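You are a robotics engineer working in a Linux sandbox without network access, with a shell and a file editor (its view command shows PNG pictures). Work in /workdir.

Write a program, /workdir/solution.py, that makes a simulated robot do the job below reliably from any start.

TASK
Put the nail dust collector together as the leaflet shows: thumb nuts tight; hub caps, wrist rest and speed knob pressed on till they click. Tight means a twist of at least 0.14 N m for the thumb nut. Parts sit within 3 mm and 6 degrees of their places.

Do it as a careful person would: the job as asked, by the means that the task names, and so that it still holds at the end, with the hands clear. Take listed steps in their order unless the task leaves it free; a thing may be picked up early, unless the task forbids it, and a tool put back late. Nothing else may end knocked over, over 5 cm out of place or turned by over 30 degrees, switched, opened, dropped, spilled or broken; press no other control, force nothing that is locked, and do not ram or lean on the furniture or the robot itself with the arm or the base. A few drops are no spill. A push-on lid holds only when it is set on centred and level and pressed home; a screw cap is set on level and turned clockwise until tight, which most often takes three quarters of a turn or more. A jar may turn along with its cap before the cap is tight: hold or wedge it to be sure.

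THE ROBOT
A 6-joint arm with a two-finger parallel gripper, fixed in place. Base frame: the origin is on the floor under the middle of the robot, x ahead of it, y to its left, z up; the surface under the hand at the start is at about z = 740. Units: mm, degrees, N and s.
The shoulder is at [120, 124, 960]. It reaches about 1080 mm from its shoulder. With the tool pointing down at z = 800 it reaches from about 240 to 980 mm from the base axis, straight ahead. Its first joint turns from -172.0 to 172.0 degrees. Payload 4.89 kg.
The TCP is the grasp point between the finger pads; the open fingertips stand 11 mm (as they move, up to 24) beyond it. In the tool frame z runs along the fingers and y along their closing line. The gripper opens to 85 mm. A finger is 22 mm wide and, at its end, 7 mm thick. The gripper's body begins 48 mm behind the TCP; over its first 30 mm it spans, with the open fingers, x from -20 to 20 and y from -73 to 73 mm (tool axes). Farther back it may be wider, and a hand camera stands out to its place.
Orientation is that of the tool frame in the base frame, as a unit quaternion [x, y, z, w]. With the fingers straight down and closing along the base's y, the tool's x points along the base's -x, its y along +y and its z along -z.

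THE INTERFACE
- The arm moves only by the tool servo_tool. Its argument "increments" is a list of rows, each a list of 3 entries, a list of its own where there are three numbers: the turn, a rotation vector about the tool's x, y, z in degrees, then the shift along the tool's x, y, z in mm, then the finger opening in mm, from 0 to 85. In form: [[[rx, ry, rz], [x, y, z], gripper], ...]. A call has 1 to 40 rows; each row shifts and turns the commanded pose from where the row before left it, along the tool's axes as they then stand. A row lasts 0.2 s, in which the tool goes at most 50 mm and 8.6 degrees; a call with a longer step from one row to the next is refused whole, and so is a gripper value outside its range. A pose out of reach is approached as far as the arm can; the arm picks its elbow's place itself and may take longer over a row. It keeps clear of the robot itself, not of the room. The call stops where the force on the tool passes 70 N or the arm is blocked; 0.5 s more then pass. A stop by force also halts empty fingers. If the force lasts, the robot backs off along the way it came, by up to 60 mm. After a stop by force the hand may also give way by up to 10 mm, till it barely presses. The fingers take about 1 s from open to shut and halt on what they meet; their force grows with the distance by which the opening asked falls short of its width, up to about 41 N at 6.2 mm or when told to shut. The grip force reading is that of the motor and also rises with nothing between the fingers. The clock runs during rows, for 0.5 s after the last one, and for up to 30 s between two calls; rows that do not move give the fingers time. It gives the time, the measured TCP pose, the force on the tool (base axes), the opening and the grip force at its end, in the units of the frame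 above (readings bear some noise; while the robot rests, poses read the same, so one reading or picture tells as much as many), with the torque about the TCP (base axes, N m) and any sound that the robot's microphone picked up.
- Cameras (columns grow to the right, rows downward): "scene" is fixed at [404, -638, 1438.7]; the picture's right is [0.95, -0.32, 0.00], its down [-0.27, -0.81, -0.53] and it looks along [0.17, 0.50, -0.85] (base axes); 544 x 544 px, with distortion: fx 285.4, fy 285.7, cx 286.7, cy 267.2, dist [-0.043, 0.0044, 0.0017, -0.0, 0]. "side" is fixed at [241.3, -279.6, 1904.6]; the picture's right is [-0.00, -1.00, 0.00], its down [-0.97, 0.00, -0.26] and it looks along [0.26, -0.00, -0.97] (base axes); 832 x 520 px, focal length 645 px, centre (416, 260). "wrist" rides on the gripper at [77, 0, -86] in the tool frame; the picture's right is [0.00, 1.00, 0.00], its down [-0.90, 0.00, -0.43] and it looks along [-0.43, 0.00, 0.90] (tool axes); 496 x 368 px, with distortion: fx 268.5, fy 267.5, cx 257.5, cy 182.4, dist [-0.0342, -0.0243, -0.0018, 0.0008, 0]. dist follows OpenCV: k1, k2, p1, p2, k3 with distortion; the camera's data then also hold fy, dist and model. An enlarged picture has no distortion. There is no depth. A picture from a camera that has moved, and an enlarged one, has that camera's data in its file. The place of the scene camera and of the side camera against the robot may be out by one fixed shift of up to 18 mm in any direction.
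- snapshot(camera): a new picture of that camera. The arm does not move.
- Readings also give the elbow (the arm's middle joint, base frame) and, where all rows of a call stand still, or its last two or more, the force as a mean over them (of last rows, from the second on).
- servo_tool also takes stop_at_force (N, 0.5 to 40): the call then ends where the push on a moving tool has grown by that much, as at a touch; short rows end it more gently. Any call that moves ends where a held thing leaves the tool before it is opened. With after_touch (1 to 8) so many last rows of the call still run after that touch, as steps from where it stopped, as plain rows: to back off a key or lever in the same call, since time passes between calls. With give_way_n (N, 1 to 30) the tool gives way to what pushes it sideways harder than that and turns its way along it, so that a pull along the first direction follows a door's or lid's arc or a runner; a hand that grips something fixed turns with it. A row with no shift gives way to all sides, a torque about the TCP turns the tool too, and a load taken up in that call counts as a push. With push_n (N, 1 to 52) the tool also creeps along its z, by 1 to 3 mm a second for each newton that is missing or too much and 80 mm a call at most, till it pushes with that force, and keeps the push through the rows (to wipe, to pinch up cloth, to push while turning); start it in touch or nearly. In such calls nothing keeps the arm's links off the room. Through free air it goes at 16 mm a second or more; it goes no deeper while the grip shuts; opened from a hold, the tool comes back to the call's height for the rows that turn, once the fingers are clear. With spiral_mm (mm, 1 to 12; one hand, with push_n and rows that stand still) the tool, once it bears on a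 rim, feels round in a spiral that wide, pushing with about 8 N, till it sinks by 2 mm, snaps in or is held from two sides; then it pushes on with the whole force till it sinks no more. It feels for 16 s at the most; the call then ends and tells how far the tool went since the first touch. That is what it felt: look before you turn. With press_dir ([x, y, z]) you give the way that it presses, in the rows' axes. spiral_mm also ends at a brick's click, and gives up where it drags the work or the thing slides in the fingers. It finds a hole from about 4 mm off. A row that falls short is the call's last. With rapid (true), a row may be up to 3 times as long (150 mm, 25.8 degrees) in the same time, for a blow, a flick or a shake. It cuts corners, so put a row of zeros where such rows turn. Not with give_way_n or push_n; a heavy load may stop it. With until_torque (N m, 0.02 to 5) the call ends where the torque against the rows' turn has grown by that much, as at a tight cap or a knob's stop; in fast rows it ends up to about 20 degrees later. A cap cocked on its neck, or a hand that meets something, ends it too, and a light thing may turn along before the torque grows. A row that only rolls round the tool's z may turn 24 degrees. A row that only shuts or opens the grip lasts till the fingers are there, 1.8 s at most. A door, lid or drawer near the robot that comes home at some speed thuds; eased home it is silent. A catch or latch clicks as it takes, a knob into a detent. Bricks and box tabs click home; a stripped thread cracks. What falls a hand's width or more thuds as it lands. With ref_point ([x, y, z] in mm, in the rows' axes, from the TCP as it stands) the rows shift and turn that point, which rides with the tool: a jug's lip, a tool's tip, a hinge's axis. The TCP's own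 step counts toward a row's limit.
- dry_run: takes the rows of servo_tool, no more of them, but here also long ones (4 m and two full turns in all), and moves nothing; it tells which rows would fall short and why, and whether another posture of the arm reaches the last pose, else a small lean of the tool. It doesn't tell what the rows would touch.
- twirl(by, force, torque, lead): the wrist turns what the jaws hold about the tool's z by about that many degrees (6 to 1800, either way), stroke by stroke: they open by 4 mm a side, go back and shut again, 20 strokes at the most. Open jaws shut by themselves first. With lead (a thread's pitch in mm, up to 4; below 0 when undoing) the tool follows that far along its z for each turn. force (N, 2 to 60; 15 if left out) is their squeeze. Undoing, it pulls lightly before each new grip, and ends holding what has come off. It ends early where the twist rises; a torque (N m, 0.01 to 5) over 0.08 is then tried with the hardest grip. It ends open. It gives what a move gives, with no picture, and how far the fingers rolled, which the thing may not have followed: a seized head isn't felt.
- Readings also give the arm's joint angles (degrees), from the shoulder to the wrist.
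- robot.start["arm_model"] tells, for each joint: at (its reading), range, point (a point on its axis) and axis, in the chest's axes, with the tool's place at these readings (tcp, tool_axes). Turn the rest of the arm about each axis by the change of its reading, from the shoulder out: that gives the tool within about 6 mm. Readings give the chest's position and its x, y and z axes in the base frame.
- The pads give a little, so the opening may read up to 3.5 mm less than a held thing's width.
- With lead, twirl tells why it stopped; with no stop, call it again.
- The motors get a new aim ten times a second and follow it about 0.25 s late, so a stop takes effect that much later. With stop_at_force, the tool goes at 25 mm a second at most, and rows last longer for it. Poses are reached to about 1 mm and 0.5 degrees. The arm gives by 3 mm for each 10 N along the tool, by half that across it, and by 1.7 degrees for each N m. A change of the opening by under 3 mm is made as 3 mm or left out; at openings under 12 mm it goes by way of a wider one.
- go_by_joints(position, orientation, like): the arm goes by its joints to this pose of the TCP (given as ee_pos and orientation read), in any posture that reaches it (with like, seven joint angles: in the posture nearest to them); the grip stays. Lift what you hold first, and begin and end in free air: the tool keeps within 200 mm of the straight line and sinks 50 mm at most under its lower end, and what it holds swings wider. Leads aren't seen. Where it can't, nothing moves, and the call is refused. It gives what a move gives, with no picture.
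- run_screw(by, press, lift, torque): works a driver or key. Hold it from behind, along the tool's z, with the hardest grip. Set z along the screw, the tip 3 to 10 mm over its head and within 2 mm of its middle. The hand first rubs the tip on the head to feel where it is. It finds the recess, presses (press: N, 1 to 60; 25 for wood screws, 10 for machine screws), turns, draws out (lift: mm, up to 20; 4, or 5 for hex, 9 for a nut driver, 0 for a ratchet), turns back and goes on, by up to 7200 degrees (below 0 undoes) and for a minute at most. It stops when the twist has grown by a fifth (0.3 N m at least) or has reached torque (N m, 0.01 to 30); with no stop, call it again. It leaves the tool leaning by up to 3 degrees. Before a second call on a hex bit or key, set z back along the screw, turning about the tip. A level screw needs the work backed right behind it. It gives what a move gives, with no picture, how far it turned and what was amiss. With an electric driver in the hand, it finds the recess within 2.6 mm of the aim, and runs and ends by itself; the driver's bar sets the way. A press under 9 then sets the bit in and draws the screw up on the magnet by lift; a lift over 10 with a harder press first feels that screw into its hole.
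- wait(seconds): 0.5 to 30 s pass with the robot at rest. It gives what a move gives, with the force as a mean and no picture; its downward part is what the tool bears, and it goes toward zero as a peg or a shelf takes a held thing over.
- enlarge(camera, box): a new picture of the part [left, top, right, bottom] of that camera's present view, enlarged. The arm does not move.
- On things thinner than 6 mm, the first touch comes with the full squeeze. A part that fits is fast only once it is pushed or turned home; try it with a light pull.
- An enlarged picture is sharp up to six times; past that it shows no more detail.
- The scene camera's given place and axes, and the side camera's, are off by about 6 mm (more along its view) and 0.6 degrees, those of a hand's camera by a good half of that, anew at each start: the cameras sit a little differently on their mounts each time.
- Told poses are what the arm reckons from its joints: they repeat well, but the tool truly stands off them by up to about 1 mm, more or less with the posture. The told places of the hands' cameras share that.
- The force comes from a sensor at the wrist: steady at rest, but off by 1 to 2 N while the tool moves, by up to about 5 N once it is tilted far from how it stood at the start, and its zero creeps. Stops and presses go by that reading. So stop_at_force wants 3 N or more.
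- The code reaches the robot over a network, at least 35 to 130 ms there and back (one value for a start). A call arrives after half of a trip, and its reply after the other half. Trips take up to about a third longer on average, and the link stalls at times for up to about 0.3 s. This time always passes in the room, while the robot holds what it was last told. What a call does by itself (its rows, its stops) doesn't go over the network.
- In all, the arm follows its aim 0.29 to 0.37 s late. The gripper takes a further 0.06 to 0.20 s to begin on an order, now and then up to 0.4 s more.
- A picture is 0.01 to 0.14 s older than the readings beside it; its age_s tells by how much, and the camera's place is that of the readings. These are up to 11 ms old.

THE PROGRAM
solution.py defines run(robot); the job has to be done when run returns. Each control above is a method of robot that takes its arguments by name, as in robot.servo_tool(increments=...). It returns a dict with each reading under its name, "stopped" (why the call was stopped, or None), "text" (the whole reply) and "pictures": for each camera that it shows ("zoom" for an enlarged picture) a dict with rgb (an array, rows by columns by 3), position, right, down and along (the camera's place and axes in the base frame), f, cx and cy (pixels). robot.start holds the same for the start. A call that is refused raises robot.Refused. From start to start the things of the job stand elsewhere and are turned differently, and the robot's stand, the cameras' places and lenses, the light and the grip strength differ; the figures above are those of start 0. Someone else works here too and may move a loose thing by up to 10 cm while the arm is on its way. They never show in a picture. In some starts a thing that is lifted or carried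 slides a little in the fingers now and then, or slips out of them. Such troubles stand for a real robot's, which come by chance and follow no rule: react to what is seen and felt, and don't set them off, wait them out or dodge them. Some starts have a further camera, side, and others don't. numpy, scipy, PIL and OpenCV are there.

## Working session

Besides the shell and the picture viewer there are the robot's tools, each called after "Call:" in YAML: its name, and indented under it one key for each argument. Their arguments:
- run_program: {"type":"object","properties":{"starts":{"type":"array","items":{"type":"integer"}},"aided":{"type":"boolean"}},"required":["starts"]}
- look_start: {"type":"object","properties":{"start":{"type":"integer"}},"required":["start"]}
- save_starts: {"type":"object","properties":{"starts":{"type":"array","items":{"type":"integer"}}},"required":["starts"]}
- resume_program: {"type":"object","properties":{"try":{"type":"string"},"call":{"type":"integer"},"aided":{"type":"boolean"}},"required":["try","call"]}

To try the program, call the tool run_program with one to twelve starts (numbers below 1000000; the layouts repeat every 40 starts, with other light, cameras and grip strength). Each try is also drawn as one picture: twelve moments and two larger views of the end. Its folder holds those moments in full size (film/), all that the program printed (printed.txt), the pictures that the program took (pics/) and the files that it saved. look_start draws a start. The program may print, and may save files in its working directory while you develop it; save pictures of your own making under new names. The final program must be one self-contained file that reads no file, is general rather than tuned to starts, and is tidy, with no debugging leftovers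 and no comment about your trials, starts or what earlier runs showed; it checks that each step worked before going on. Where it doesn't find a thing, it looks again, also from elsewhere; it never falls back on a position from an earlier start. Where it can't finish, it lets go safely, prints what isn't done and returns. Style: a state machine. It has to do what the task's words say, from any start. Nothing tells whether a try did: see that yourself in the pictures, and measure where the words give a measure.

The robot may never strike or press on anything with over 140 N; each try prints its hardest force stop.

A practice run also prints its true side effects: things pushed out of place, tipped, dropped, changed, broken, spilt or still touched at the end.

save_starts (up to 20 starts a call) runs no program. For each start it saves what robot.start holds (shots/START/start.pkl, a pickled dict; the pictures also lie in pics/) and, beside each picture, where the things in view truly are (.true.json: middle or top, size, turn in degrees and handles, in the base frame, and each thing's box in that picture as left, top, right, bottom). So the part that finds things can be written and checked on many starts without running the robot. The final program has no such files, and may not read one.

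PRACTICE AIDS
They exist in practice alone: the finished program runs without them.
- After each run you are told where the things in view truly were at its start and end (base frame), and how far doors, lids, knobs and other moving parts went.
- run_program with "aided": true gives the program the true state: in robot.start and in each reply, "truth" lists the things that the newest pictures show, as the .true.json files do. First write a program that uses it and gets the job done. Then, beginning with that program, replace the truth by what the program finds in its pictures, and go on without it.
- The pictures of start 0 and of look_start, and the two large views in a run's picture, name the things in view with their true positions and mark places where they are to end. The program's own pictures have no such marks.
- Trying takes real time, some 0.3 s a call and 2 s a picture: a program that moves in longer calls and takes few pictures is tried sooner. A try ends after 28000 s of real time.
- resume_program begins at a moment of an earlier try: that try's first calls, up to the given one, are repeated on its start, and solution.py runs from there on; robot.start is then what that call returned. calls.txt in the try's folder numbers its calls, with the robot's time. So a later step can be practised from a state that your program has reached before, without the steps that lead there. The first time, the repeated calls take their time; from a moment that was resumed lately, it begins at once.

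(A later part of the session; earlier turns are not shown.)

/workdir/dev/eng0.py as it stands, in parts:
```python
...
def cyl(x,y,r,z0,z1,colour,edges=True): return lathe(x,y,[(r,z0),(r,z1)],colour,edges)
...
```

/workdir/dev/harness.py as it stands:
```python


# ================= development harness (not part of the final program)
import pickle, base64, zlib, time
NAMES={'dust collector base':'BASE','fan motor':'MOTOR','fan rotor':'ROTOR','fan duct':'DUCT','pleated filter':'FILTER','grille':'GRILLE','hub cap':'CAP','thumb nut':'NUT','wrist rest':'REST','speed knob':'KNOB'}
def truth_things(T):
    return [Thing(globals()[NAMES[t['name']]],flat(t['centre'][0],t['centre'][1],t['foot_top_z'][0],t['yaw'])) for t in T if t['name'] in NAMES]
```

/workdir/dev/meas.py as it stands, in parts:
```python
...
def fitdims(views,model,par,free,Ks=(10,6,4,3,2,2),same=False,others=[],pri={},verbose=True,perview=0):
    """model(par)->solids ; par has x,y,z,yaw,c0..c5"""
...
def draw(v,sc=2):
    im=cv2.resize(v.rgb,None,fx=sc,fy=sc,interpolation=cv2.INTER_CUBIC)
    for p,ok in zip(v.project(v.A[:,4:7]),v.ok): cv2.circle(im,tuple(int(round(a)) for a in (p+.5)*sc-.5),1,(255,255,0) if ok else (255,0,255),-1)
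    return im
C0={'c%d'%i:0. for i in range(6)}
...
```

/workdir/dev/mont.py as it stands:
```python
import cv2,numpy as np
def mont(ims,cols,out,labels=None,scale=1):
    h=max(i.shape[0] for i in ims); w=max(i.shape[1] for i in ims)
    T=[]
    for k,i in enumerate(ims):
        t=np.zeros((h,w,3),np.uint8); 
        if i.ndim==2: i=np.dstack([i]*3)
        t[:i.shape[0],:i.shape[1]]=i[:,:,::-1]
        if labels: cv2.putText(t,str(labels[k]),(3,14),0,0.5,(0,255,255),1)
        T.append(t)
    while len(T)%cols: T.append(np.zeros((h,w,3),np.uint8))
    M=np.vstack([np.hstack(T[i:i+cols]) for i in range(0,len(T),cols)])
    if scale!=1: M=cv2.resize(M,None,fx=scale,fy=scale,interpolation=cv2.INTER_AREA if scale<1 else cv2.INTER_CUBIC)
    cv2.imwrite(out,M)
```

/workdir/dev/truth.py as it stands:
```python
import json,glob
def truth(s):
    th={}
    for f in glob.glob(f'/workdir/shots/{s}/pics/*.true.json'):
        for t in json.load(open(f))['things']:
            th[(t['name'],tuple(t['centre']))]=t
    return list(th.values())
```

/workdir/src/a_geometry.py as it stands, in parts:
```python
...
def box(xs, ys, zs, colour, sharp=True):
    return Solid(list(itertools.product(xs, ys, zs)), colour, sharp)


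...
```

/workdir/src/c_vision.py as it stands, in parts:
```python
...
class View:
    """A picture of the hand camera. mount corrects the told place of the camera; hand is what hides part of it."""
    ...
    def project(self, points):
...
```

View /workdir/start0/pics/000_side.png

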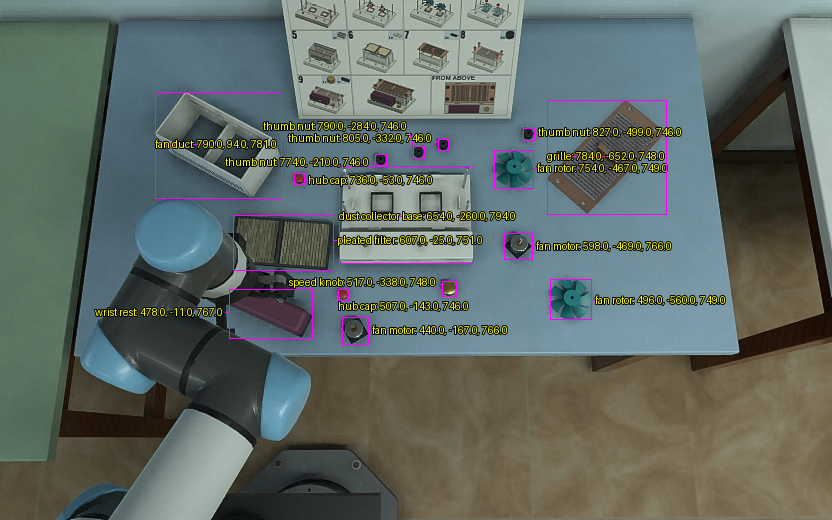

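```bash
cd /workdir && cat solution.py | head -80; python3 -c "
import sys; sys.path.insert(0,'dev')
from truth import truth
for t in truth(0): print(t)
"; cat dev/meas.py; cat tmp/f3.py
```

```text
import numpy as np, cv2, pickle, math
from scipy.spatial.transform import Rotation as Rot

R_DOWN = np.array([[-1.,0,0],[0,1,0],[0,0,-1]])
def rz(a): return Rot.from_euler('z', a, degrees=True).as_matrix()
def ry(a): return Rot.from_euler('y', a, degrees=True).as_matrix()
def rx(a): return Rot.from_euler('x', a, degrees=True).as_matrix()
def down(yaw, pitch=0): return rz(yaw) @ ry(-pitch) @ R_DOWN
CAM = np.array([77.,0,-86]); LOOK=np.array([-0.4305,0,0.9026])

class Arm:
    def __init__(s, robot):
        s.robot=robot; s.take(robot.start); s.grip=85; s.shots=[]
    def take(s,r):
        s.r=r; s.p=np.array(r['ee_pos']); s.R=Rot.from_quat(r['orientation']).as_matrix(); return r
    def rows(s,p,R,step=45,n=None):
        rv=Rot.from_matrix(s.R.T@R).as_rotvec(degrees=True); d=np.array(p)-s.p
        n=n or max(1,math.ceil(np.linalg.norm(d)/step),math.ceil(np.linalg.norm(rv)/8.4))
        out=[];Rc=s.R.copy(); dR=Rot.from_rotvec(rv/n,degrees=True).as_matrix()
        for i in range(n):
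            out.append([list(map(float,rv/n)),list(map(float,Rc.T@d/n)),float(s.grip)]); Rc=Rc@dR
        return out
    def go(s,p,R=None,step=45,rest=2,**kw):
        R=s.R if R is None else R
        rows=s.rows(p,R,step)+[[[0,0,0],[0,0,0],float(s.grip)]]*rest
        while rows:
            r=s.take(s.robot.servo_tool(increments=rows[:40],**kw)); rows=rows[40:]
            if r['stopped']: print('stopped',r['stopped']); break
        return r
    def look_at(s,target,yaw,pitch,dist):
        R=down(yaw,pitch); p=np.array(target)-R@LOOK*dist-R@CAM
        r=s.go(p,R); print('look',np.round(p),'err',np.round(s.p-p,1),np.round(Rot.from_matrix(s.R.T@R).as_rotvec(degrees=True),2),r['joint angles'])
    def zoom(s,name,target=None,half=80,box=None):
        if box is None:
            c=s.p+s.R@CAM; v=s.R.T@(np.array(target)-c); dn=np.array([-0.9026,0,-0.4305])
            u=257.5+268.5*v[1]/(v@LOOK); w=182.4+267.5*(v@dn)/(v@LOOK); h=268.5*half/(v@LOOK)
            box=[int(max(0,u-h)),int(max(0,w-h*.74)),int(min(496,u+h)),int(min(368,w+h*.74))]
        z=s.robot.enlarge(camera='wrist',box=box)['pictures']['zoom']; z['name']=name; z['p']=s.p;z['R']=s.R; s.shots.append(z); return z
    def snap(s,name):
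        z=s.robot.snapshot(camera='wrist')['pictures']['wrist']; z['name']=name; z['p']=s.p;z['R']=s.R; s.shots.append(z); return z
    def save(s): pickle.dump(s.shots,open('shots.pkl','wb'))

def run(robot):
    a=Arm(robot)
    def pr(tag,r): print(tag,r['time'],r['ee_pos'],r['orientation'],r['contact_force'],r['finger_gap'],r['stopped'],{k:v for k,v in r.items() if k not in robot.start and k not in('truth','pictures') and 'joints allow' not in k})
    def rows(dz,n,g): return [[[0,0,0],[0,0,dz],g]]*n
    P=[580,-520]
    a.go([P[0],P[1],1000],down(-40,0))
    for g in (85,45,20,0):
        a.grip=g; a.take(robot.servo_tool(increments=rows(0,1,g)))
        a.go([P[0],P[1]-40,775],down(-40,0))
        pr('touch%d'%g,a.take(robot.servo_tool(increments=rows(1,40,g),stop_at_force=4)))
        pr(' wait',a.take(robot.wait(seconds=0.5)))
        if g==0:
            print(a.r['text'])
            pr('press 4mm',a.take(robot.servo_tool(increments=rows(1,4,g))))
            pr('zero',a.take(robot.servo_tool(increments=rows(0,3,g))))
            pr('zero',a.take(robot.servo_tool(increments=rows(0,3,g))))
            pr('press 2mm',a.take(robot.servo_tool(increments=rows(1,2,g))))
            pr('back 2mm',a.take(robot.servo_tool(increments=rows(-1,2,g))))
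            pr('back 10mm',a.take(robot.servo_tool(increments=rows(-5,2,g))))
            pr('push 15',a.take(robot.servo_tool(increments=rows(0,15,g),push_n=15))); print(a.r['text'])
            pr('zero',a.take(robot.servo_tool(increments=rows(0,3,g))))
            pr('back 10mm',a.take(robot.servo_tool(increments=rows(-5,2,g))))
            pr('fast touch',a.take(robot.servo_tool(increments=rows(4,10,g),stop_at_force=4)))
        a.go([P[0],P[1]-40,800],down(-40,0))
    # hand pictures
    sc=robot.start['pictures']['scene']
    for yaw,g in ((-30,85),(-30,45),(-30,0),(60,45)):
        a.grip=g; a.go([480,-330,1000],down(yaw,0),rest=6)
        for cam in('scene','side'):
            c=robot.start['pictures'][cam]; v=a.p+[0,0,70]-c['position']; z=v@c['along']
            u=c['cx']+c['f']*(v@c['right'])/z; w=c['cy']+c['f']*(v@c['down'])/z; h=c['f']*130/z
            try:
                z=robot.enlarge(camera=cam,box=[int(u-h),int(w-h),int(u+h),int(w+h)])['pictures']['zoom']; z.update(p=a.p,R=a.R,gap=a.r['finger_gap'],name=cam); a.shots.append(z)
            except robot.Refused as e: print(e)
    a.save()
{'name': 'dust collector base', 'centre': [654.0, -260.0, 794.0], 'size': [244.0, 174.0, 108.0], 'yaw': -90.0, 'tilt': 0, 'foot_top_z': [740.0, 848.0], 'box': [283, 208, 372, 311]}
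{'name': 'fan motor', 'centre': [598.0, -469.0, 766.0], 'size': [36.0, 36.0, 52.0], 'yaw': -139.0, 'tilt': 0, 'foot_top_z': [740.0, 792.0], 'box': [327, 329, 346, 349]}
{'name': 'fan rotor', 'centre': [754.0, -467.0, 749.0], 'size': [75.0, 76.0, 18.0], 'yaw': -81.0, 'tilt': 0, 'foot_top_z': [740.0, 758.0], 'box': [376, 306, 405, 333]}
{'name': 'fan motor', 'centre': [440.0, -167.0, 766.0], 'size': [36.0, 36.0, 52.0], 'yaw': -150.0, 'tilt': 0, 'foot_top_z': [740.0, 792.0], 'box': [236, 250, 254, 267]}
{'name': 'fan rotor', 'centre': [496.0, -560.0, 749.0], 'size': [75.0, 76.0, 18.0], 'yaw': -51.0, 'tilt': 0, 'foot_top_z': [740.0, 758.0], 'box': [295, 373, 328, 408]}
{'name': 'fan duct', 'centre': [790.0, 94.0, 781.0], 'size': [192.0, 100.0, 83.0], 'yaw': -120.0, 'tilt': 0, 'foot_top_z': [740.0, 823.0], 'box': [304, 140, 342, 198]}
{'name': 'pleated filter', 'centre': [607.0, -25.0, 751.0], 'size': [184.0, 92.0, 22.0], 'yaw': -94.0, 'tilt': 0, 'foot_top_z': [740.0, 761.0], 'box': [265, 189, 306, 237]}
{'name': 'grille', 'centre': [784.0, -652.0, 748.0], 'size': [238.0, 104.0, 16.0], 'yaw': -45.0, 'tilt': 0, 'foot_top_z': [740.0, 756.0], 'box': [384, 344, 496, 437]}
{'name': 'hub cap', 'centre': [736.0, -53.0, 746.0], 'size': [18.0, 18.0, 13.0], 'yaw': 155.0, 'tilt': 0, 'foot_top_z': [740.0, 753.0], 'box': [321, 205, 327, 211]}
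{'name': 'hub cap', 'centre': [507.0, -143.0, 746.0], 'size': [18.0, 18.0, 13.0], 'yaw': -61.0, 'tilt': 0, 'foot_top_z': [740.0, 753.0], 'box': [262, 243, 268, 251]}
{'name': 'thumb nut', 'centre': [805.0, -332.0, 746.0], 'size': [20.0, 20.0, 13.0], 'yaw': 128.0, 'tilt': 0, 'foot_top_z': [740.0, 753.0], 'box': [380, 267, 387, 275]}
{'name': 'thumb nut', 'centre': [827.0, -499.0, 746.0], 'size': [20.0, 20.0, 13.0], 'yaw': -60.0, 'tilt': 0, 'foot_top_z': [740.0, 753.0], 'box': [418, 317, 427, 326]}
{'name': 'thumb nut', 'centre': [790.0, -284.0, 746.0], 'size': [20.0, 20.0, 13.0], 'yaw': 4.0, 'tilt': 0, 'foot_top_z': [740.0, 753.0], 'box': [367, 255, 375, 263]}
{'name': 'thumb nut', 'centre': [774.0, -210.0, 746.0], 'size': [20.0, 20.0, 13.0], 'yaw': 175.0, 'tilt': 0, 'foot_top_z': [740.0, 753.0], 'box': [352, 238, 359, 244]}
{'name': 'wrist rest', 'centre': [478.0, -11.0, 767.0], 'size': [152.0, 45.0, 54.0], 'yaw': 66.0, 'tilt': 0, 'foot_top_z': [740.0, 794.0], 'box': [232, 191, 256, 238]}
{'name': 'speed knob', 'centre': [517.0, -338.0, 748.0], 'size': [26.0, 26.0, 16.0], 'yaw': -137.0, 'tilt': 0, 'foot_top_z': [740.0, 756.0], 'box': [284, 297, 294, 308]}
import sys; sys.path.insert(0,'/workdir/dev')
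from eng0 import *; from mont import mont; import pickle
from scipy.optimize import least_squares
MOUNT=np.eye(4); MOUNT[:3,:3]=np.column_stack([[0,1,0],[-0.9031,0,-0.4295],[-0.4295,0,0.9031]]); MOUNT[:3,3]=[76.5,0,-86.4]
def tip(g): return -33+math.sqrt(57.5**2-(g/2-5.5)**2)
def hand(g):
    t=tip(g); S=[box(-21,21,-75,75,-70,t-36,'hand',False)]
    for s in(1,-1):
        S+=[box(-12,12,s*(g/2-1),s*(g/2+8),t-38,t+1,'hand',False),box(-10,10,s*(g/2+7),s*(g/2+16),t-45,t-10,'hand',False)]
    return S
def fitdims(views,model,par,free,Ks=(10,6,4,3,2,2),same=False,others=[],pri={},verbose=True,perview=0):
    """model(par)->solids ; par has x,y,z,yaw,c0..c5"""
    par=dict(par); p0=dict(par); free=list(free)
    if perview:
        for v in views:
            for a in 'xyz':
                k='v%d%s'%(v.grp,a)
                if k not in free: free.append(k); par[k]=0;p0[k]=0; pri=dict(pri); pri[k]=perview
    def camT(v,p):
        T=v.told@twist([p['c%d'%i] for i in range(6)])
        if perview: T=frame(*[p['v%d%s'%(v.grp,a)] for a in 'xyz'])@T
        return T
    def pT(p): return frame(p['x'],p['y'],p['z'],p['yaw'])
    for K in Ks:
        S=model(par); T=pT(par); M=[]
        for v in views:
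            v.T=camT(v,par); sc=[(S,T),(hand(85),v.T@inv(MOUNT))]+others
            A,C=outline(v,S,T,sc,same=same)
            u,n2,ok=measure(v,A[:,4:7],A[:,7:10],A[:,10:13],C,K); M.append((A[ok],u[ok],n2[ok])); v.A=A; v.ok=ok; v.u=u
        def res(x):
            p=dict(par); p.update(zip(free,x)); S=model(p); T=pT(p); out=[]
            V=np.vstack([s.points for s in S]); o=np.cumsum([0]+[len(s.points) for s in S])
            for v,(A,u,n2) in zip(views,M):
                View.PIX=p.get('pix',0)
                k=o[A[:,0].astype(int)]; a=V[k+A[:,1].astype(int)]; b=V[k+A[:,2].astype(int)]
                out.append(((v.project(apply(T,a+(b-a)*A[:,3:4]),camT(v,p))-u)*n2).sum(1))
            return np.concatenate(out+[[(p[k]-p0[k])/pri.get(k,20) for k in free]])
        r=least_squares(res,[par[k] for k in free],loss='cauchy',f_scale=max(.6,K/4),max_nfev=15); par.update(zip(free,r.x))
    if verbose: print('rms',np.median(abs(r.fun)).round(3),{k:round(float(par[k]),2) for k in free})
    return par
def draw(v,sc=2):
    im=cv2.resize(v.rgb,None,fx=sc,fy=sc,interpolation=cv2.INTER_CUBIC)
    for p,ok in zip(v.project(v.A[:,4:7]),v.ok): cv2.circle(im,tuple(int(round(a)) for a in (p+.5)*sc-.5),1,(255,255,0) if ok else (255,0,255),-1)
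    return im
C0={'c%d'%i:0. for i in range(6)}
def base(p):
    S=[box(-p['hx'],p['hx'],-87,p['hy'],p['pz0'],p['pz'],'white'),box(-p['chx'],p['chx'],p['cy0'],p['cy1'],p['pz'],p['cz'],'white')]
    for s in(1,-1):
        x=s*p['fx']; y=p['fy']; o=p['fo']; i=p['fi']; z0=p['pz']; z1=p['fz']
        S+=[box(x-o,x-i,y-o,y+o,z0,z1,'black'),box(x+i,x+o,y-o,y+o,z0,z1,'black'),box(x-o,x+o,y-o,y-i,z0,z1,'black'),box(x-o,x+o,y+i,y+o,z0,z1,'black')]
        for t in(1,-1): S.append(lathe(s*p['sx'],p['sy']+t*p['sd'],[(p['sr'],p['pz']),(p['sr'],p['sz']-1),(p['sr']-1,p['sz'])],'steel'))
    for k,r,z in(('p1','pr','ph'),('p2','pr','ph'),('p3','kr','kh')): S.append(lathe(p[k],p['py'],[(p[r],p['cz']),(p[r],p[z]-1),(p[r]-1,p[z])],'steel'))
    return S
BP=dict(hx=122,hy=87,pz0=0,pz=8,chx=122,cy0=-87,cy1=-36,cz=29,fx=46,fy=28,fo=21.5,fi=18.5,fz=14,sx=110,sy=28,sd=34,sr=3,sz=108,p1=-76,p2=25,p3=89,py=-62,pr=5,ph=40,kr=3,kh=40)
import glob,json
def loadpics(d):
    out=[]
    for f in sorted(glob.glob(d+'/pics/*.png')):
        j=json.load(open(f[:-3]+'json')); j={k:(np.array(v) if isinstance(v,list) else v) for k,v in j.items()}; j['rgb']=cv2.imread(f)[:,:,::-1].copy(); j['file']=f.split('/')[-1]; out.append(j)
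    return out
exec(open('/workdir/dev/meas.py').read())
View.PIX=-.5
S=[s for s in loadpics('runs/006_start7') if 'zoom' in s['file']]
V=[View(s) for s in S]
for i,v in enumerate(V): v.grp=i
p=pickle.load(open('tmp/p5b.pkl','rb')); p={k:v for k,v in p.items() if k[0]!='v'}; p.update(C0); p.update(x=598,y=-243,z=740,yaw=-90,fy=27,sy=27,py=-61)
p=fitdims(V[:5],base,p,['x','y','yaw']+list(C0),Ks=(14,10,6,4,3))
p=fitdims(V[:5],base,p,['x','y','z','yaw']+list(C0),Ks=(3,3),perview=.1)
C={k:p[k] for k in C0}; C['pix']=-.5; C['z']=740; pickle.dump(C,open('tmp/c6.pkl','wb'))
def motor(p): return [box(-p['h'],p['h'],-p['h'],p['h'],0,p['fz'],'black'),cyl(0,0,p['r'],p['fz'],p['bz'],'steel'),cyl(0,0,p['cr'],p['bz'],p['cz'],'brass'),lathe(0,0,[(p['sr'],p['cz']),(p['sr'],p['sz']-1),(p['sr']-1,p['sz'])],'white')]
def rotor(p): return [cyl(0,0,p['r'],5,p['hz'],'teal'),cyl(0,0,p['hr'],p['hz']-1,p['hz']+.01,'hole')]
def knob(p): return [lathe(0,0,[(p['r'],0),(p['r'],p['z1']),(p['r2'],p['z2']),(p['r2']*.7,p['z2']*.4+.6*p['z3']),(.1,p['z3'])],'gold')]
def cap(p): return [lathe(0,0,[(p['r'],0),(p['r'],p['z2']),(p['r']*.7,p['z2']*.49+.51*p['z3']),(p['r']*.35,p['z2']*.12+.88*p['z3']),(.1,p['z3'])],'red')]
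def nut(p): return [cyl(0,0,p['r'],p['z1'],p['z2'],'black'),cyl(0,0,p['r0'],0,p['z1'],'black'),cyl(0,0,p['hr'],p['z2']-1,p['z2']+.01,'hole')]
def rest(p): return [box(-p['bx'],p['bx'],-p['by'],p['by'],0,p['bz'],'black'),rbox(p['hx'],p['hy'],p['z0'],p['z1'],p['r'],'plum')]
def filt(p):
    X,Y,w,h=p['hx'],p['hy'],p['w'],p['h']
    return [box(-X,X,-Y,-Y+w,0,h,'black'),box(-X,X,Y-w,Y,0,h,'black'),box(-X,-X+w,-Y,Y,0,h,'black'),box(X-w,X,-Y,Y,0,h,'black'),box(-X+1,X-1,-Y+1,Y-1,1,p['ph'],'paper',False),box(-p['rx'],p['rx'],-p['ry'],p['ry'],3,p['rz'],'black')]
def duct(p):
    X,Y,w,h=p['hx'],p['hy'],p['w'],p['h']
    return [box(-X,X,-Y,-Y+w,0,h,'white'),box(-X,X,Y-w,Y,0,h,'white'),box(-X,-X+w,-Y,Y,0,h,'white'),box(X-w,X,-Y,Y,0,h,'white'),box(-p['rx'],p['rx'],-Y+1,Y-1,p['r0'],p['r1'],'white')]
out=[]
for nm,mod,vs,xy,d,same in (('motor',motor,[10,11,12],(435,-242,123),dict(h=18,fz=6,r=15,bz=24,cr=5.5,cz=26,sr=3,sz=52),False),
   ('rotor',rotor,[13,14,15],(578,-464,0),dict(r=15,hz=18,hr=3.3),True),
   ('knob',knob,[16,17,18],(543,-547,0),dict(r=13,z1=11,r2=12.6,z2=14,z3=16),False),
   ('nut',nut,[19,20,21],(462,-311,0),dict(r=10,z1=3,z2=13,r0=6.5,hr=2.7),False),
   ('cap',cap,[22,23,24],(437,-450,0),dict(r=9,z2=10.5,z3=13),False),
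   ('rest',rest,[25,26,27,28],(419,-80,106),dict(bx=75,by=21,bz=14,hx=76,hy=22.5,z0=12,z1=54,r=8),False),
   ('filt',filt,[29,30,31,32],(558,14,-73),dict(hx=92,hy=46,w=4,h=10,ph=7,rx=3,ry=44,rz=21.5),False),
   ('duct',duct,[33,34,35,36,37,38,39,40],(814,102,-111),dict(hx=96,hy=50,w=3,h=83,rx=2,r0=25,r1=58),False)):
    q=dict(C,x=xy[0],y=xy[1],yaw=xy[2],**d); vs=[V[i] for i in vs]; print(nm)
    f=['x','y']+(['yaw'] if nm in('motor','rest','filt','duct') else [])
    q=fitdims(vs,mod,q,f+list(d),Ks=(14,12,10,6,4,3),same=same,pri={k:1 for k in d})
    out+=[draw(v,1) for v in vs[:3]]
mont(out,6,'tmp/a.png',scale=.67)
```

```bash
cd /workdir && python3 -c "
import pickle,sys; sys.path.insert(0,'dev')
from mont import mont
S=pickle.load(open('runs/004_start2/shots.pkl','rb'))
print([(i,s['name']) for i,s in enumerate(S)])
mont([s['rgb'] for s in S],6,'tmp/a.png',labels=[f'{i} '+s['name'] for i,s in enumerate(S)],scale=0.6)
"; ls pics runs/003_start2 runs/003_start2/pics; head -20 runs/007_start12/calls.txt
```

```text
[(0, 'leaf'), (1, 'leaf00'), (2, 'leaf01'), (3, 'leaf02'), (4, 'leaf03'), (5, 'leaf10'), (6, 'leaf11'), (7, 'leaf12'), (8, 'leaf13'), (9, 'leaf20'), (10, 'leaf21'), (11, 'leaf22'), (12, 'leaf23'), (13, 'base'), (14, 'base'), (15, 'base'), (16, 'base'), (17, 'fan motor'), (18, 'fan motor'), (19, 'fan rotor'), (20, 'fan rotor'), (21, 'speed knob'), (22, 'speed knob'), (23, 'thumb nut'), (24, 'thumb nut'), (25, 'hub cap'), (26, 'hub cap'), (27, 'wrist rest'), (28, 'wrist rest'), (29, 'pleated filter'), (30, 'pleated filter'), (31, 'fan duct'), (32, 'fan duct'), (33, 'grille'), (34, 'grille')]
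pics:

runs/003_start2:
calls.txt
film
film.png
pics
printed.txt
solution.py

runs/003_start2/pics:
000_scene.json
000_scene.png
000_side.json
000_side.png
000_wrist.json
000_wrist.png
001_zoom.json
001_zoom.png
002_zoom.json
002_zoom.png
003_zoom.json
003_zoom.png
004_zoom.json
004_zoom.png
005_zoom.json
005_zoom.png
006_zoom.json
006_zoom.png
008_wrist.json
008_wrist.png
009_zoom.json
009_zoom.png
010_zoom.json
010_zoom.png
011_zoom.json
011_zoom.png
1 3.1 s servo_tool
2 4.0 s servo_tool
3 6.2 s servo_tool
4 12.6 s servo_tool
5 13.6 s wait
6 15.1 s servo_tool
7 16.5 s servo_tool
8 17.8 s servo_tool
9 21.8 s servo_tool
10 22.8 s wait
11 24.1 s servo_tool
12 25.3 s servo_tool
13 26.6 s servo_tool
14 30.1 s servo_tool
15 31.2 s wait
16 32.4 s servo_tool
17 33.9 s servo_tool
18 35.2 s servo_tool
19 38.6 s servo_tool
20 39.7 s wait
```

View /workdir/tmp/a.png

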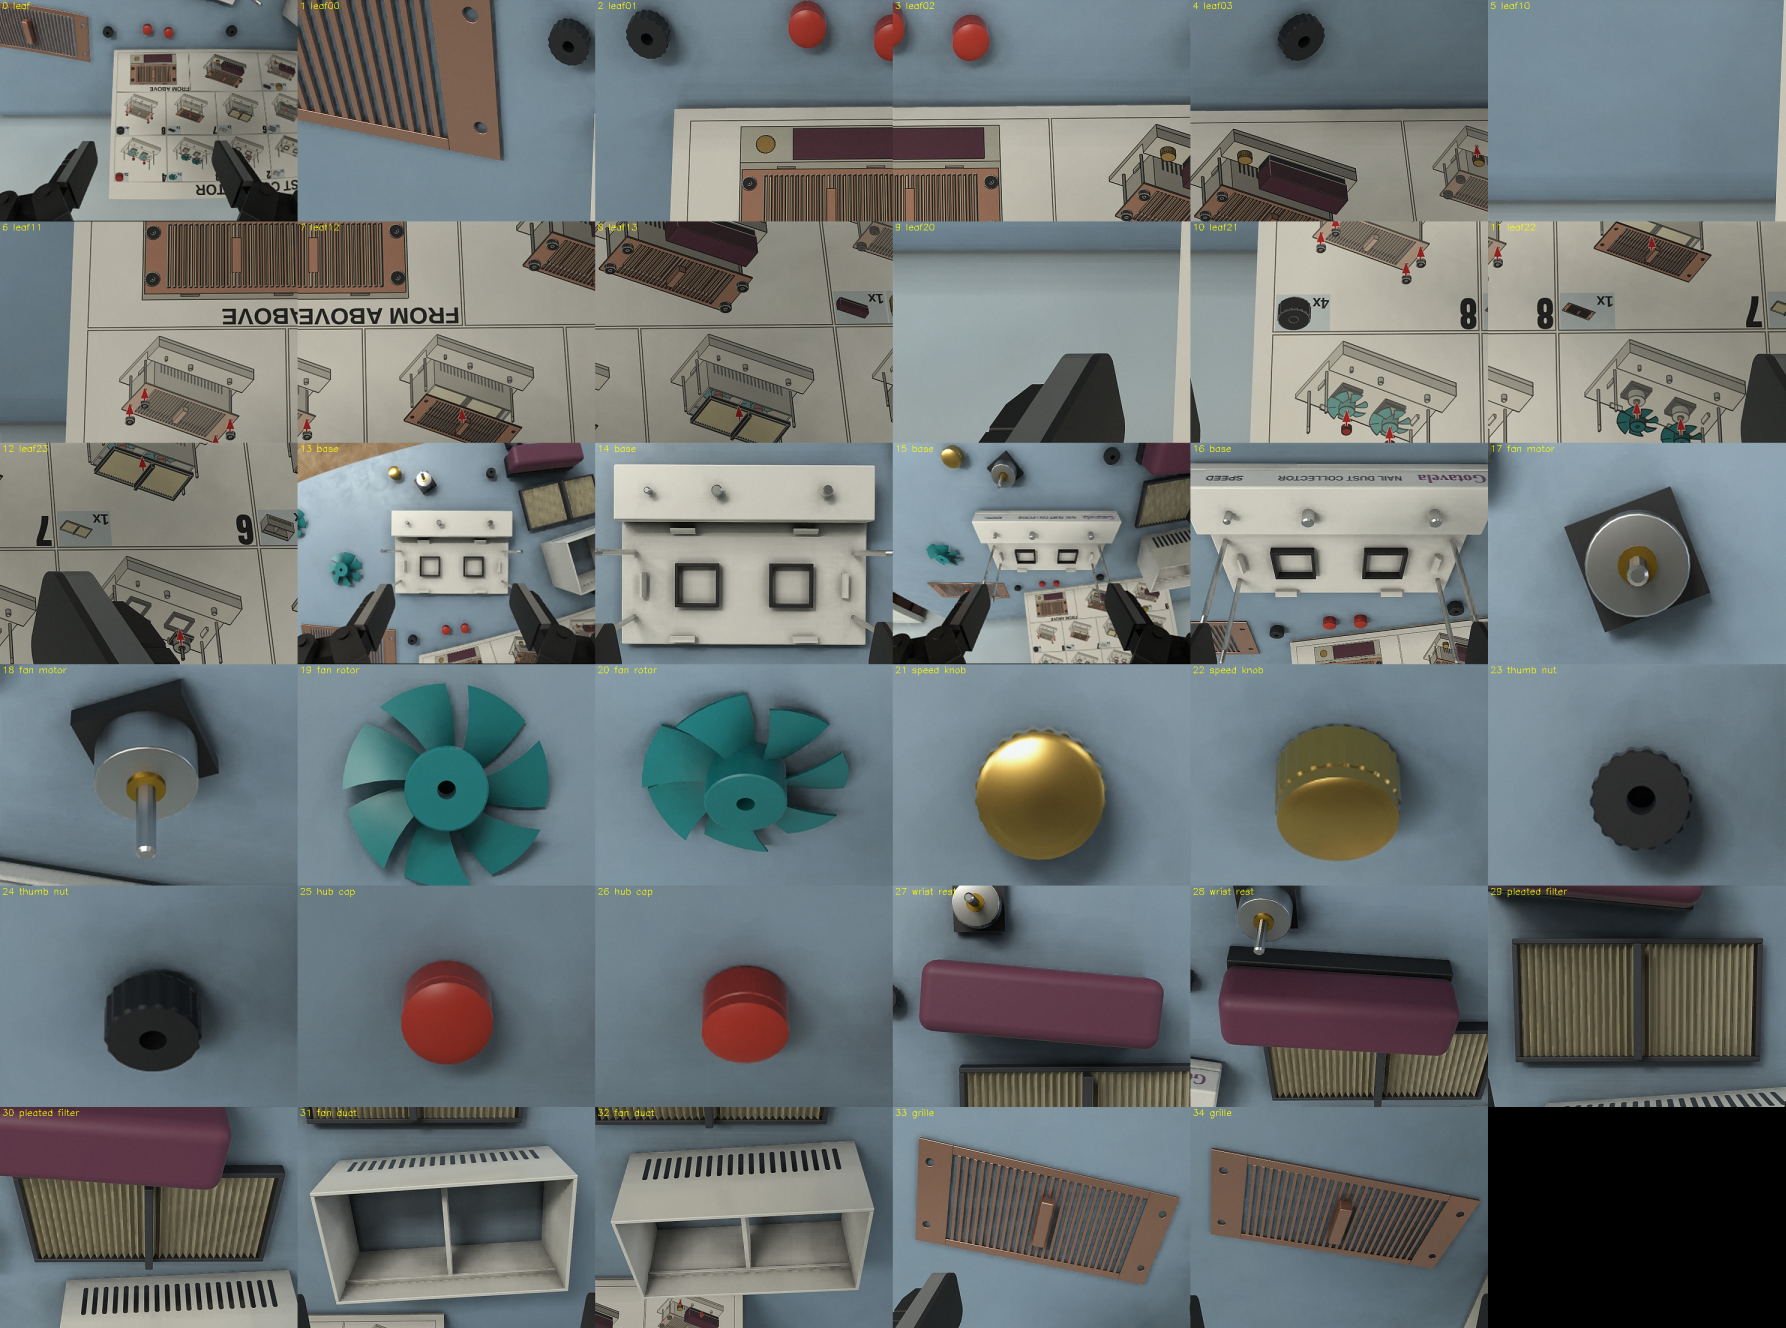

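```bash
cd /workdir && python3 -c "
import pickle,sys,cv2; sys.path.insert(0,'dev')
from mont import mont
S=pickle.load(open('runs/004_start2/shots.pkl','rb'))
d=pickle.load(open('shots/2/start.pkl','rb'))
print(d['pictures'].keys())
ims=[cv2.resize(S[0]['rgb'],None,fx=2,fy=2),cv2.resize(d['pictures']['scene']['rgb'][60:428,150:544],None,fx=2,fy=2)]
mont(ims,2,'tmp/a.png')
"; for s in 0 1 2 3 4 5 6 7; do ls shots/$s/pics | tr '\n' ' '; echo; done
```

```text
dict_keys(['scene', 'wrist', 'side'])
000_scene.json 000_scene.png 000_scene.true.json 000_side.json 000_side.png 000_side.true.json 000_wrist.json 000_wrist.png 000_wrist.true.json 
000_scene.json 000_scene.png 000_scene.true.json 000_side.json 000_side.png 000_side.true.json 000_wrist.json 000_wrist.png 000_wrist.true.json 
000_scene.json 000_scene.png 000_scene.true.json 000_side.json 000_side.png 000_side.true.json 000_wrist.json 000_wrist.png 000_wrist.true.json 
000_scene.json 000_scene.png 000_scene.true.json 000_side.json 000_side.png 000_side.true.json 000_wrist.json 000_wrist.png 000_wrist.true.json 
000_scene.json 000_scene.png 000_scene.true.json 000_side.json 000_side.png 000_side.true.json 000_wrist.json 000_wrist.png 000_wrist.true.json 
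000_scene.json 000_scene.png 000_scene.true.json 000_side.json 000_side.png 000_side.true.json 000_wrist.json 000_wrist.png 000_wrist.true.json 
000_scene.json 000_scene.png 000_scene.true.json 000_side.json 000_side.png 000_side.true.json 000_wrist.json 000_wrist.png 000_wrist.true.json 
000_scene.json 000_scene.png 000_scene.true.json 000_side.json 000_side.png 000_side.true.json 000_wrist.json 000_wrist.png 000_wrist.true.json 
```

View /workdir/tmp/a.png

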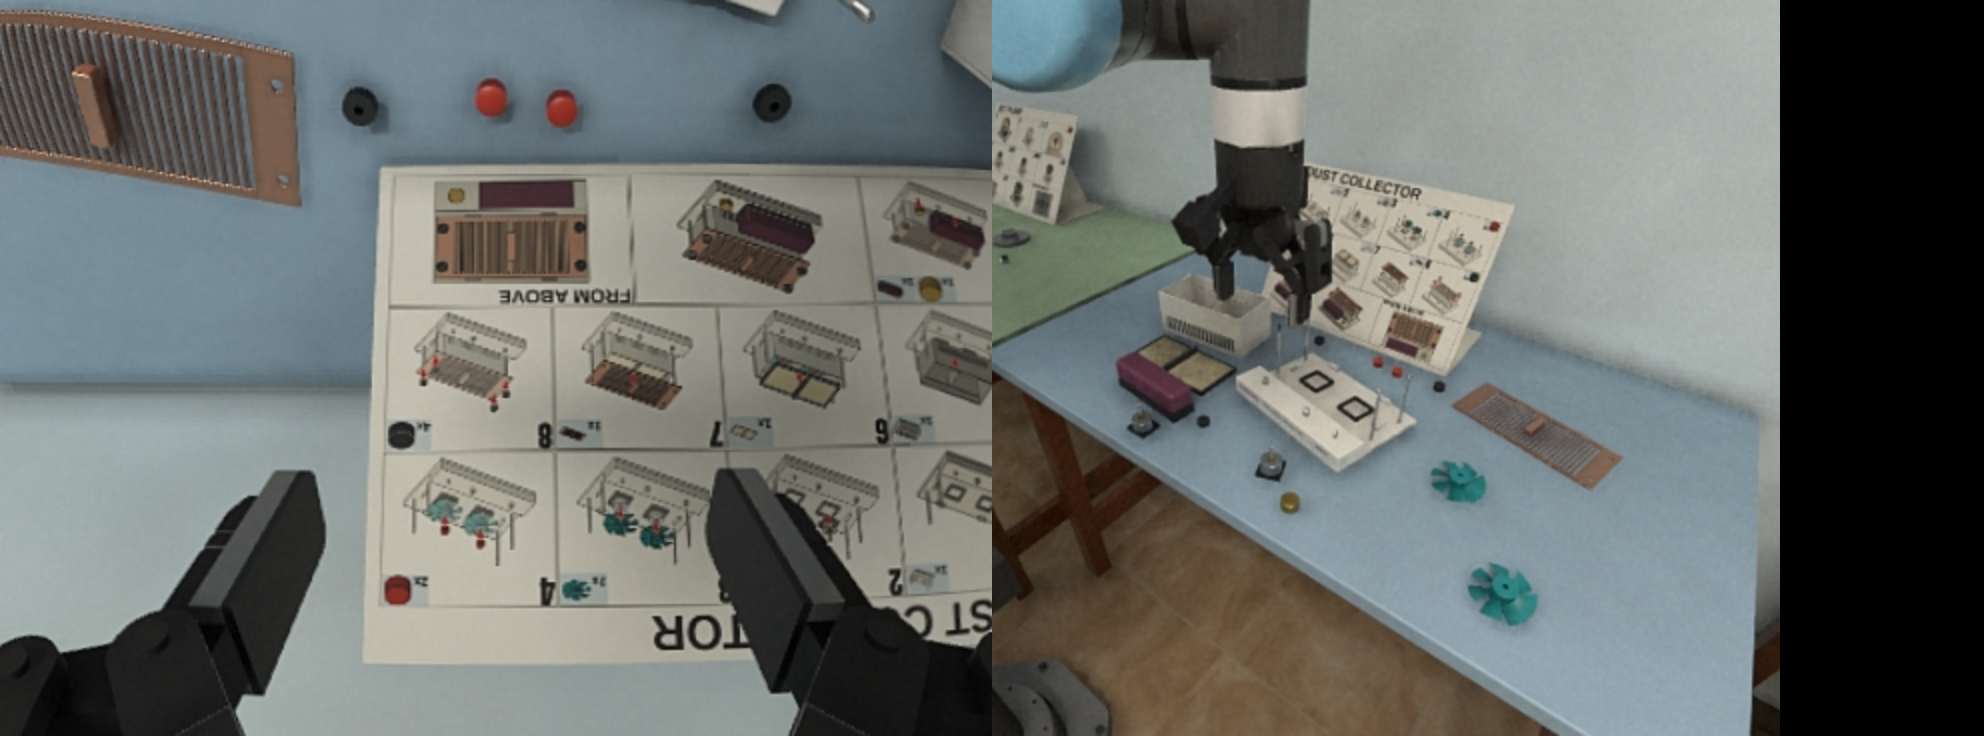

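```bash
cd /workdir && cat > tmp/f5.py <<'E'
for f in ['src/a_geometry.py','src/b_parts.py','src/c_vision.py','src/e_arm.py','dev/harness.py']: exec(open(f).read())
from scipy.optimize import least_squares
S=pickle.load(open('runs/004_start2/shots.pkl','rb')); d=pickle.load(open('shots/2/start.pkl','rb'))
W=View(S[0],np.eye(4),None); C=View(d['pictures']['scene'],np.eye(4),None)
def tri(obs,z=None):
    f=lambda p: np.concatenate([v.project(np.array([[*p[:2],z or p[2]]]))[0]-u for v,u in obs])
    r=least_squares(f,[800,-300,800]); return r.x.round(1),r.fun.round(1)
print(tri([(W,(190.3,82.8))],740)); print(tri([(W,(490/1,85))],740))
print(tri([(W,(190.3,82.8)),(C,(379.8,246.8))]))
print(tri([(W,(181.3,330.8)),(C,(411.3,162.8))]))
print('foot back',tri([(C,((1481-992)/2+150,332/2+60))],740), 'front',tri([(C,(379.8,246.8))],740))
print('table far',tri([(W,(5,191))],740),tri([(W,(170,191))],740))
E
python3 tmp/f5.py; cat > tmp/f6.py <<'E'
exec(open('/workdir/dev/meas.py').read())
View.PIX=-.5
S=pickle.load(open('runs/004_start2/shots.pkl','rb'))
V=[View(s) for s in S]
for i,v in enumerate(V): v.grp=i
p=pickle.load(open('tmp/p5b.pkl','rb')); p={k:v for k,v in p.items() if k[0]!='v'}; p.update(C0)
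from truth import truth
T={t['name']:t for t in truth(2)}; print(T['dust collector base'],T['grille'],T['pleated filter'])
b=T['dust collector base']; p.update(x=b['centre'][0],y=b['centre'][1],z=740,yaw=b['yaw'],fy=27,sy=27,py=-61)
p=fitdims([V[14],V[16]],base,p,['x','y','yaw']+list(C0),Ks=(14,10,6,4,3),pri={'x':.4,'y':.4,'yaw':.4})
C={k:p[k] for k in C0}; C['pix']=-.5; C['z']=740
def gr(p): return [box(-p['hx'],p['hx'],-p['hy'],p['hy'],0,p['h'],'copper'),box(-p['gx'],p['gx'],-p['gy'],p['gy'],p['h'],p['gz'],'copper')]+[cyl(sx*p['sx'],sy*p['sy'],p['r'],p['h']-.1,p['h']+.02,'table') for sx in(1,-1) for sy in (1,-1)]
g=T['grille']; d=dict(hx=119,hy=52,h=3,gx=5,gy=23,gz=16,sx=109,sy=32,r=3.6)
q=dict(C,x=g['centre'][0],y=g['centre'][1],yaw=g['yaw'],**d)
q=fitdims([V[33],V[34]],gr,q,['x','y','yaw']+list(d),Ks=(10,6,4,3),same=True,pri={k:1 for k in d})
mont([draw(V[33]),draw(V[34])],2,'tmp/a.png')
E
python3 tmp/f6.py; grep -n "COL" dev/eng0.py | head
```

```text
(array([ 864.8, -443.7,  800. ]), array([ 0., -0.]))
(array([862. , -29.9, 800. ]), array([-0., -0.]))
(array([ 866. , -444.5,  738.8]), array([-0.3,  0.3, -1.1,  0.4]))
(array([1004. , -438.4, 1011. ]), array([-0.2, -0.9, -0.1, -2.9]))
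foot back (array([1043.8, -439.4,  800. ]), array([ 0., -0.])) front (array([ 869., -447.,  800.]), array([ 0., -0.]))
table far (array([1105.3, -897.2,  800. ]), array([-0.,  0.])) (array([1102.1, -530.4,  800. ]), array([ 0., -0.]))
{'name': 'dust collector base', 'centre': [655.0, -314.0, 794.0], 'size': [244.0, 174.0, 108.0], 'yaw': -104.0, 'tilt': 0, 'foot_top_z': [740.0, 848.0], 'box': [272, 219, 362, 296]} {'name': 'grille', 'centre': [812.0, -607.0, 748.0], 'size': [238.0, 104.0, 16.0], 'yaw': -104.0, 'tilt': 0, 'foot_top_z': [740.0, 756.0], 'box': [379, 252, 465, 306]} {'name': 'pleated filter', 'centre': [602.0, -45.0, 751.0], 'size': [184.0, 92.0, 22.0], 'yaw': -90.0, 'tilt': 0, 'foot_top_z': [740.0, 761.0], 'box': [222, 227, 273, 258]}
rms 0.283 {'x': 654.48, 'y': -313.97, 'yaw': -104.48, 'c0': -0.98, 'c1': -4.17, 'c2': 4.06, 'c3': 0.04, 'c4': 0.08, 'c5': 0.31}
rms 0.28 {'x': 810.98, 'y': -606.98, 'yaw': -104.26, 'hx': 118.54, 'hy': 51.11, 'h': 4.25, 'gx': 5.54, 'gy': 23.63, 'gz': 15.33, 'sx': 107.77, 'sy': 31.89, 'r': 3.25}
18:COL={'table':(115,135,150),'white':(190,188,175),'black':(35,35,35),'hole':(5,5,5),'steel':(140,140,135),'brass':(140,100,20),
82:    C=np.array([np.subtract(COL[o],COL[i]) for o,i in zip(outer,own)],float).reshape(-1,3)
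```

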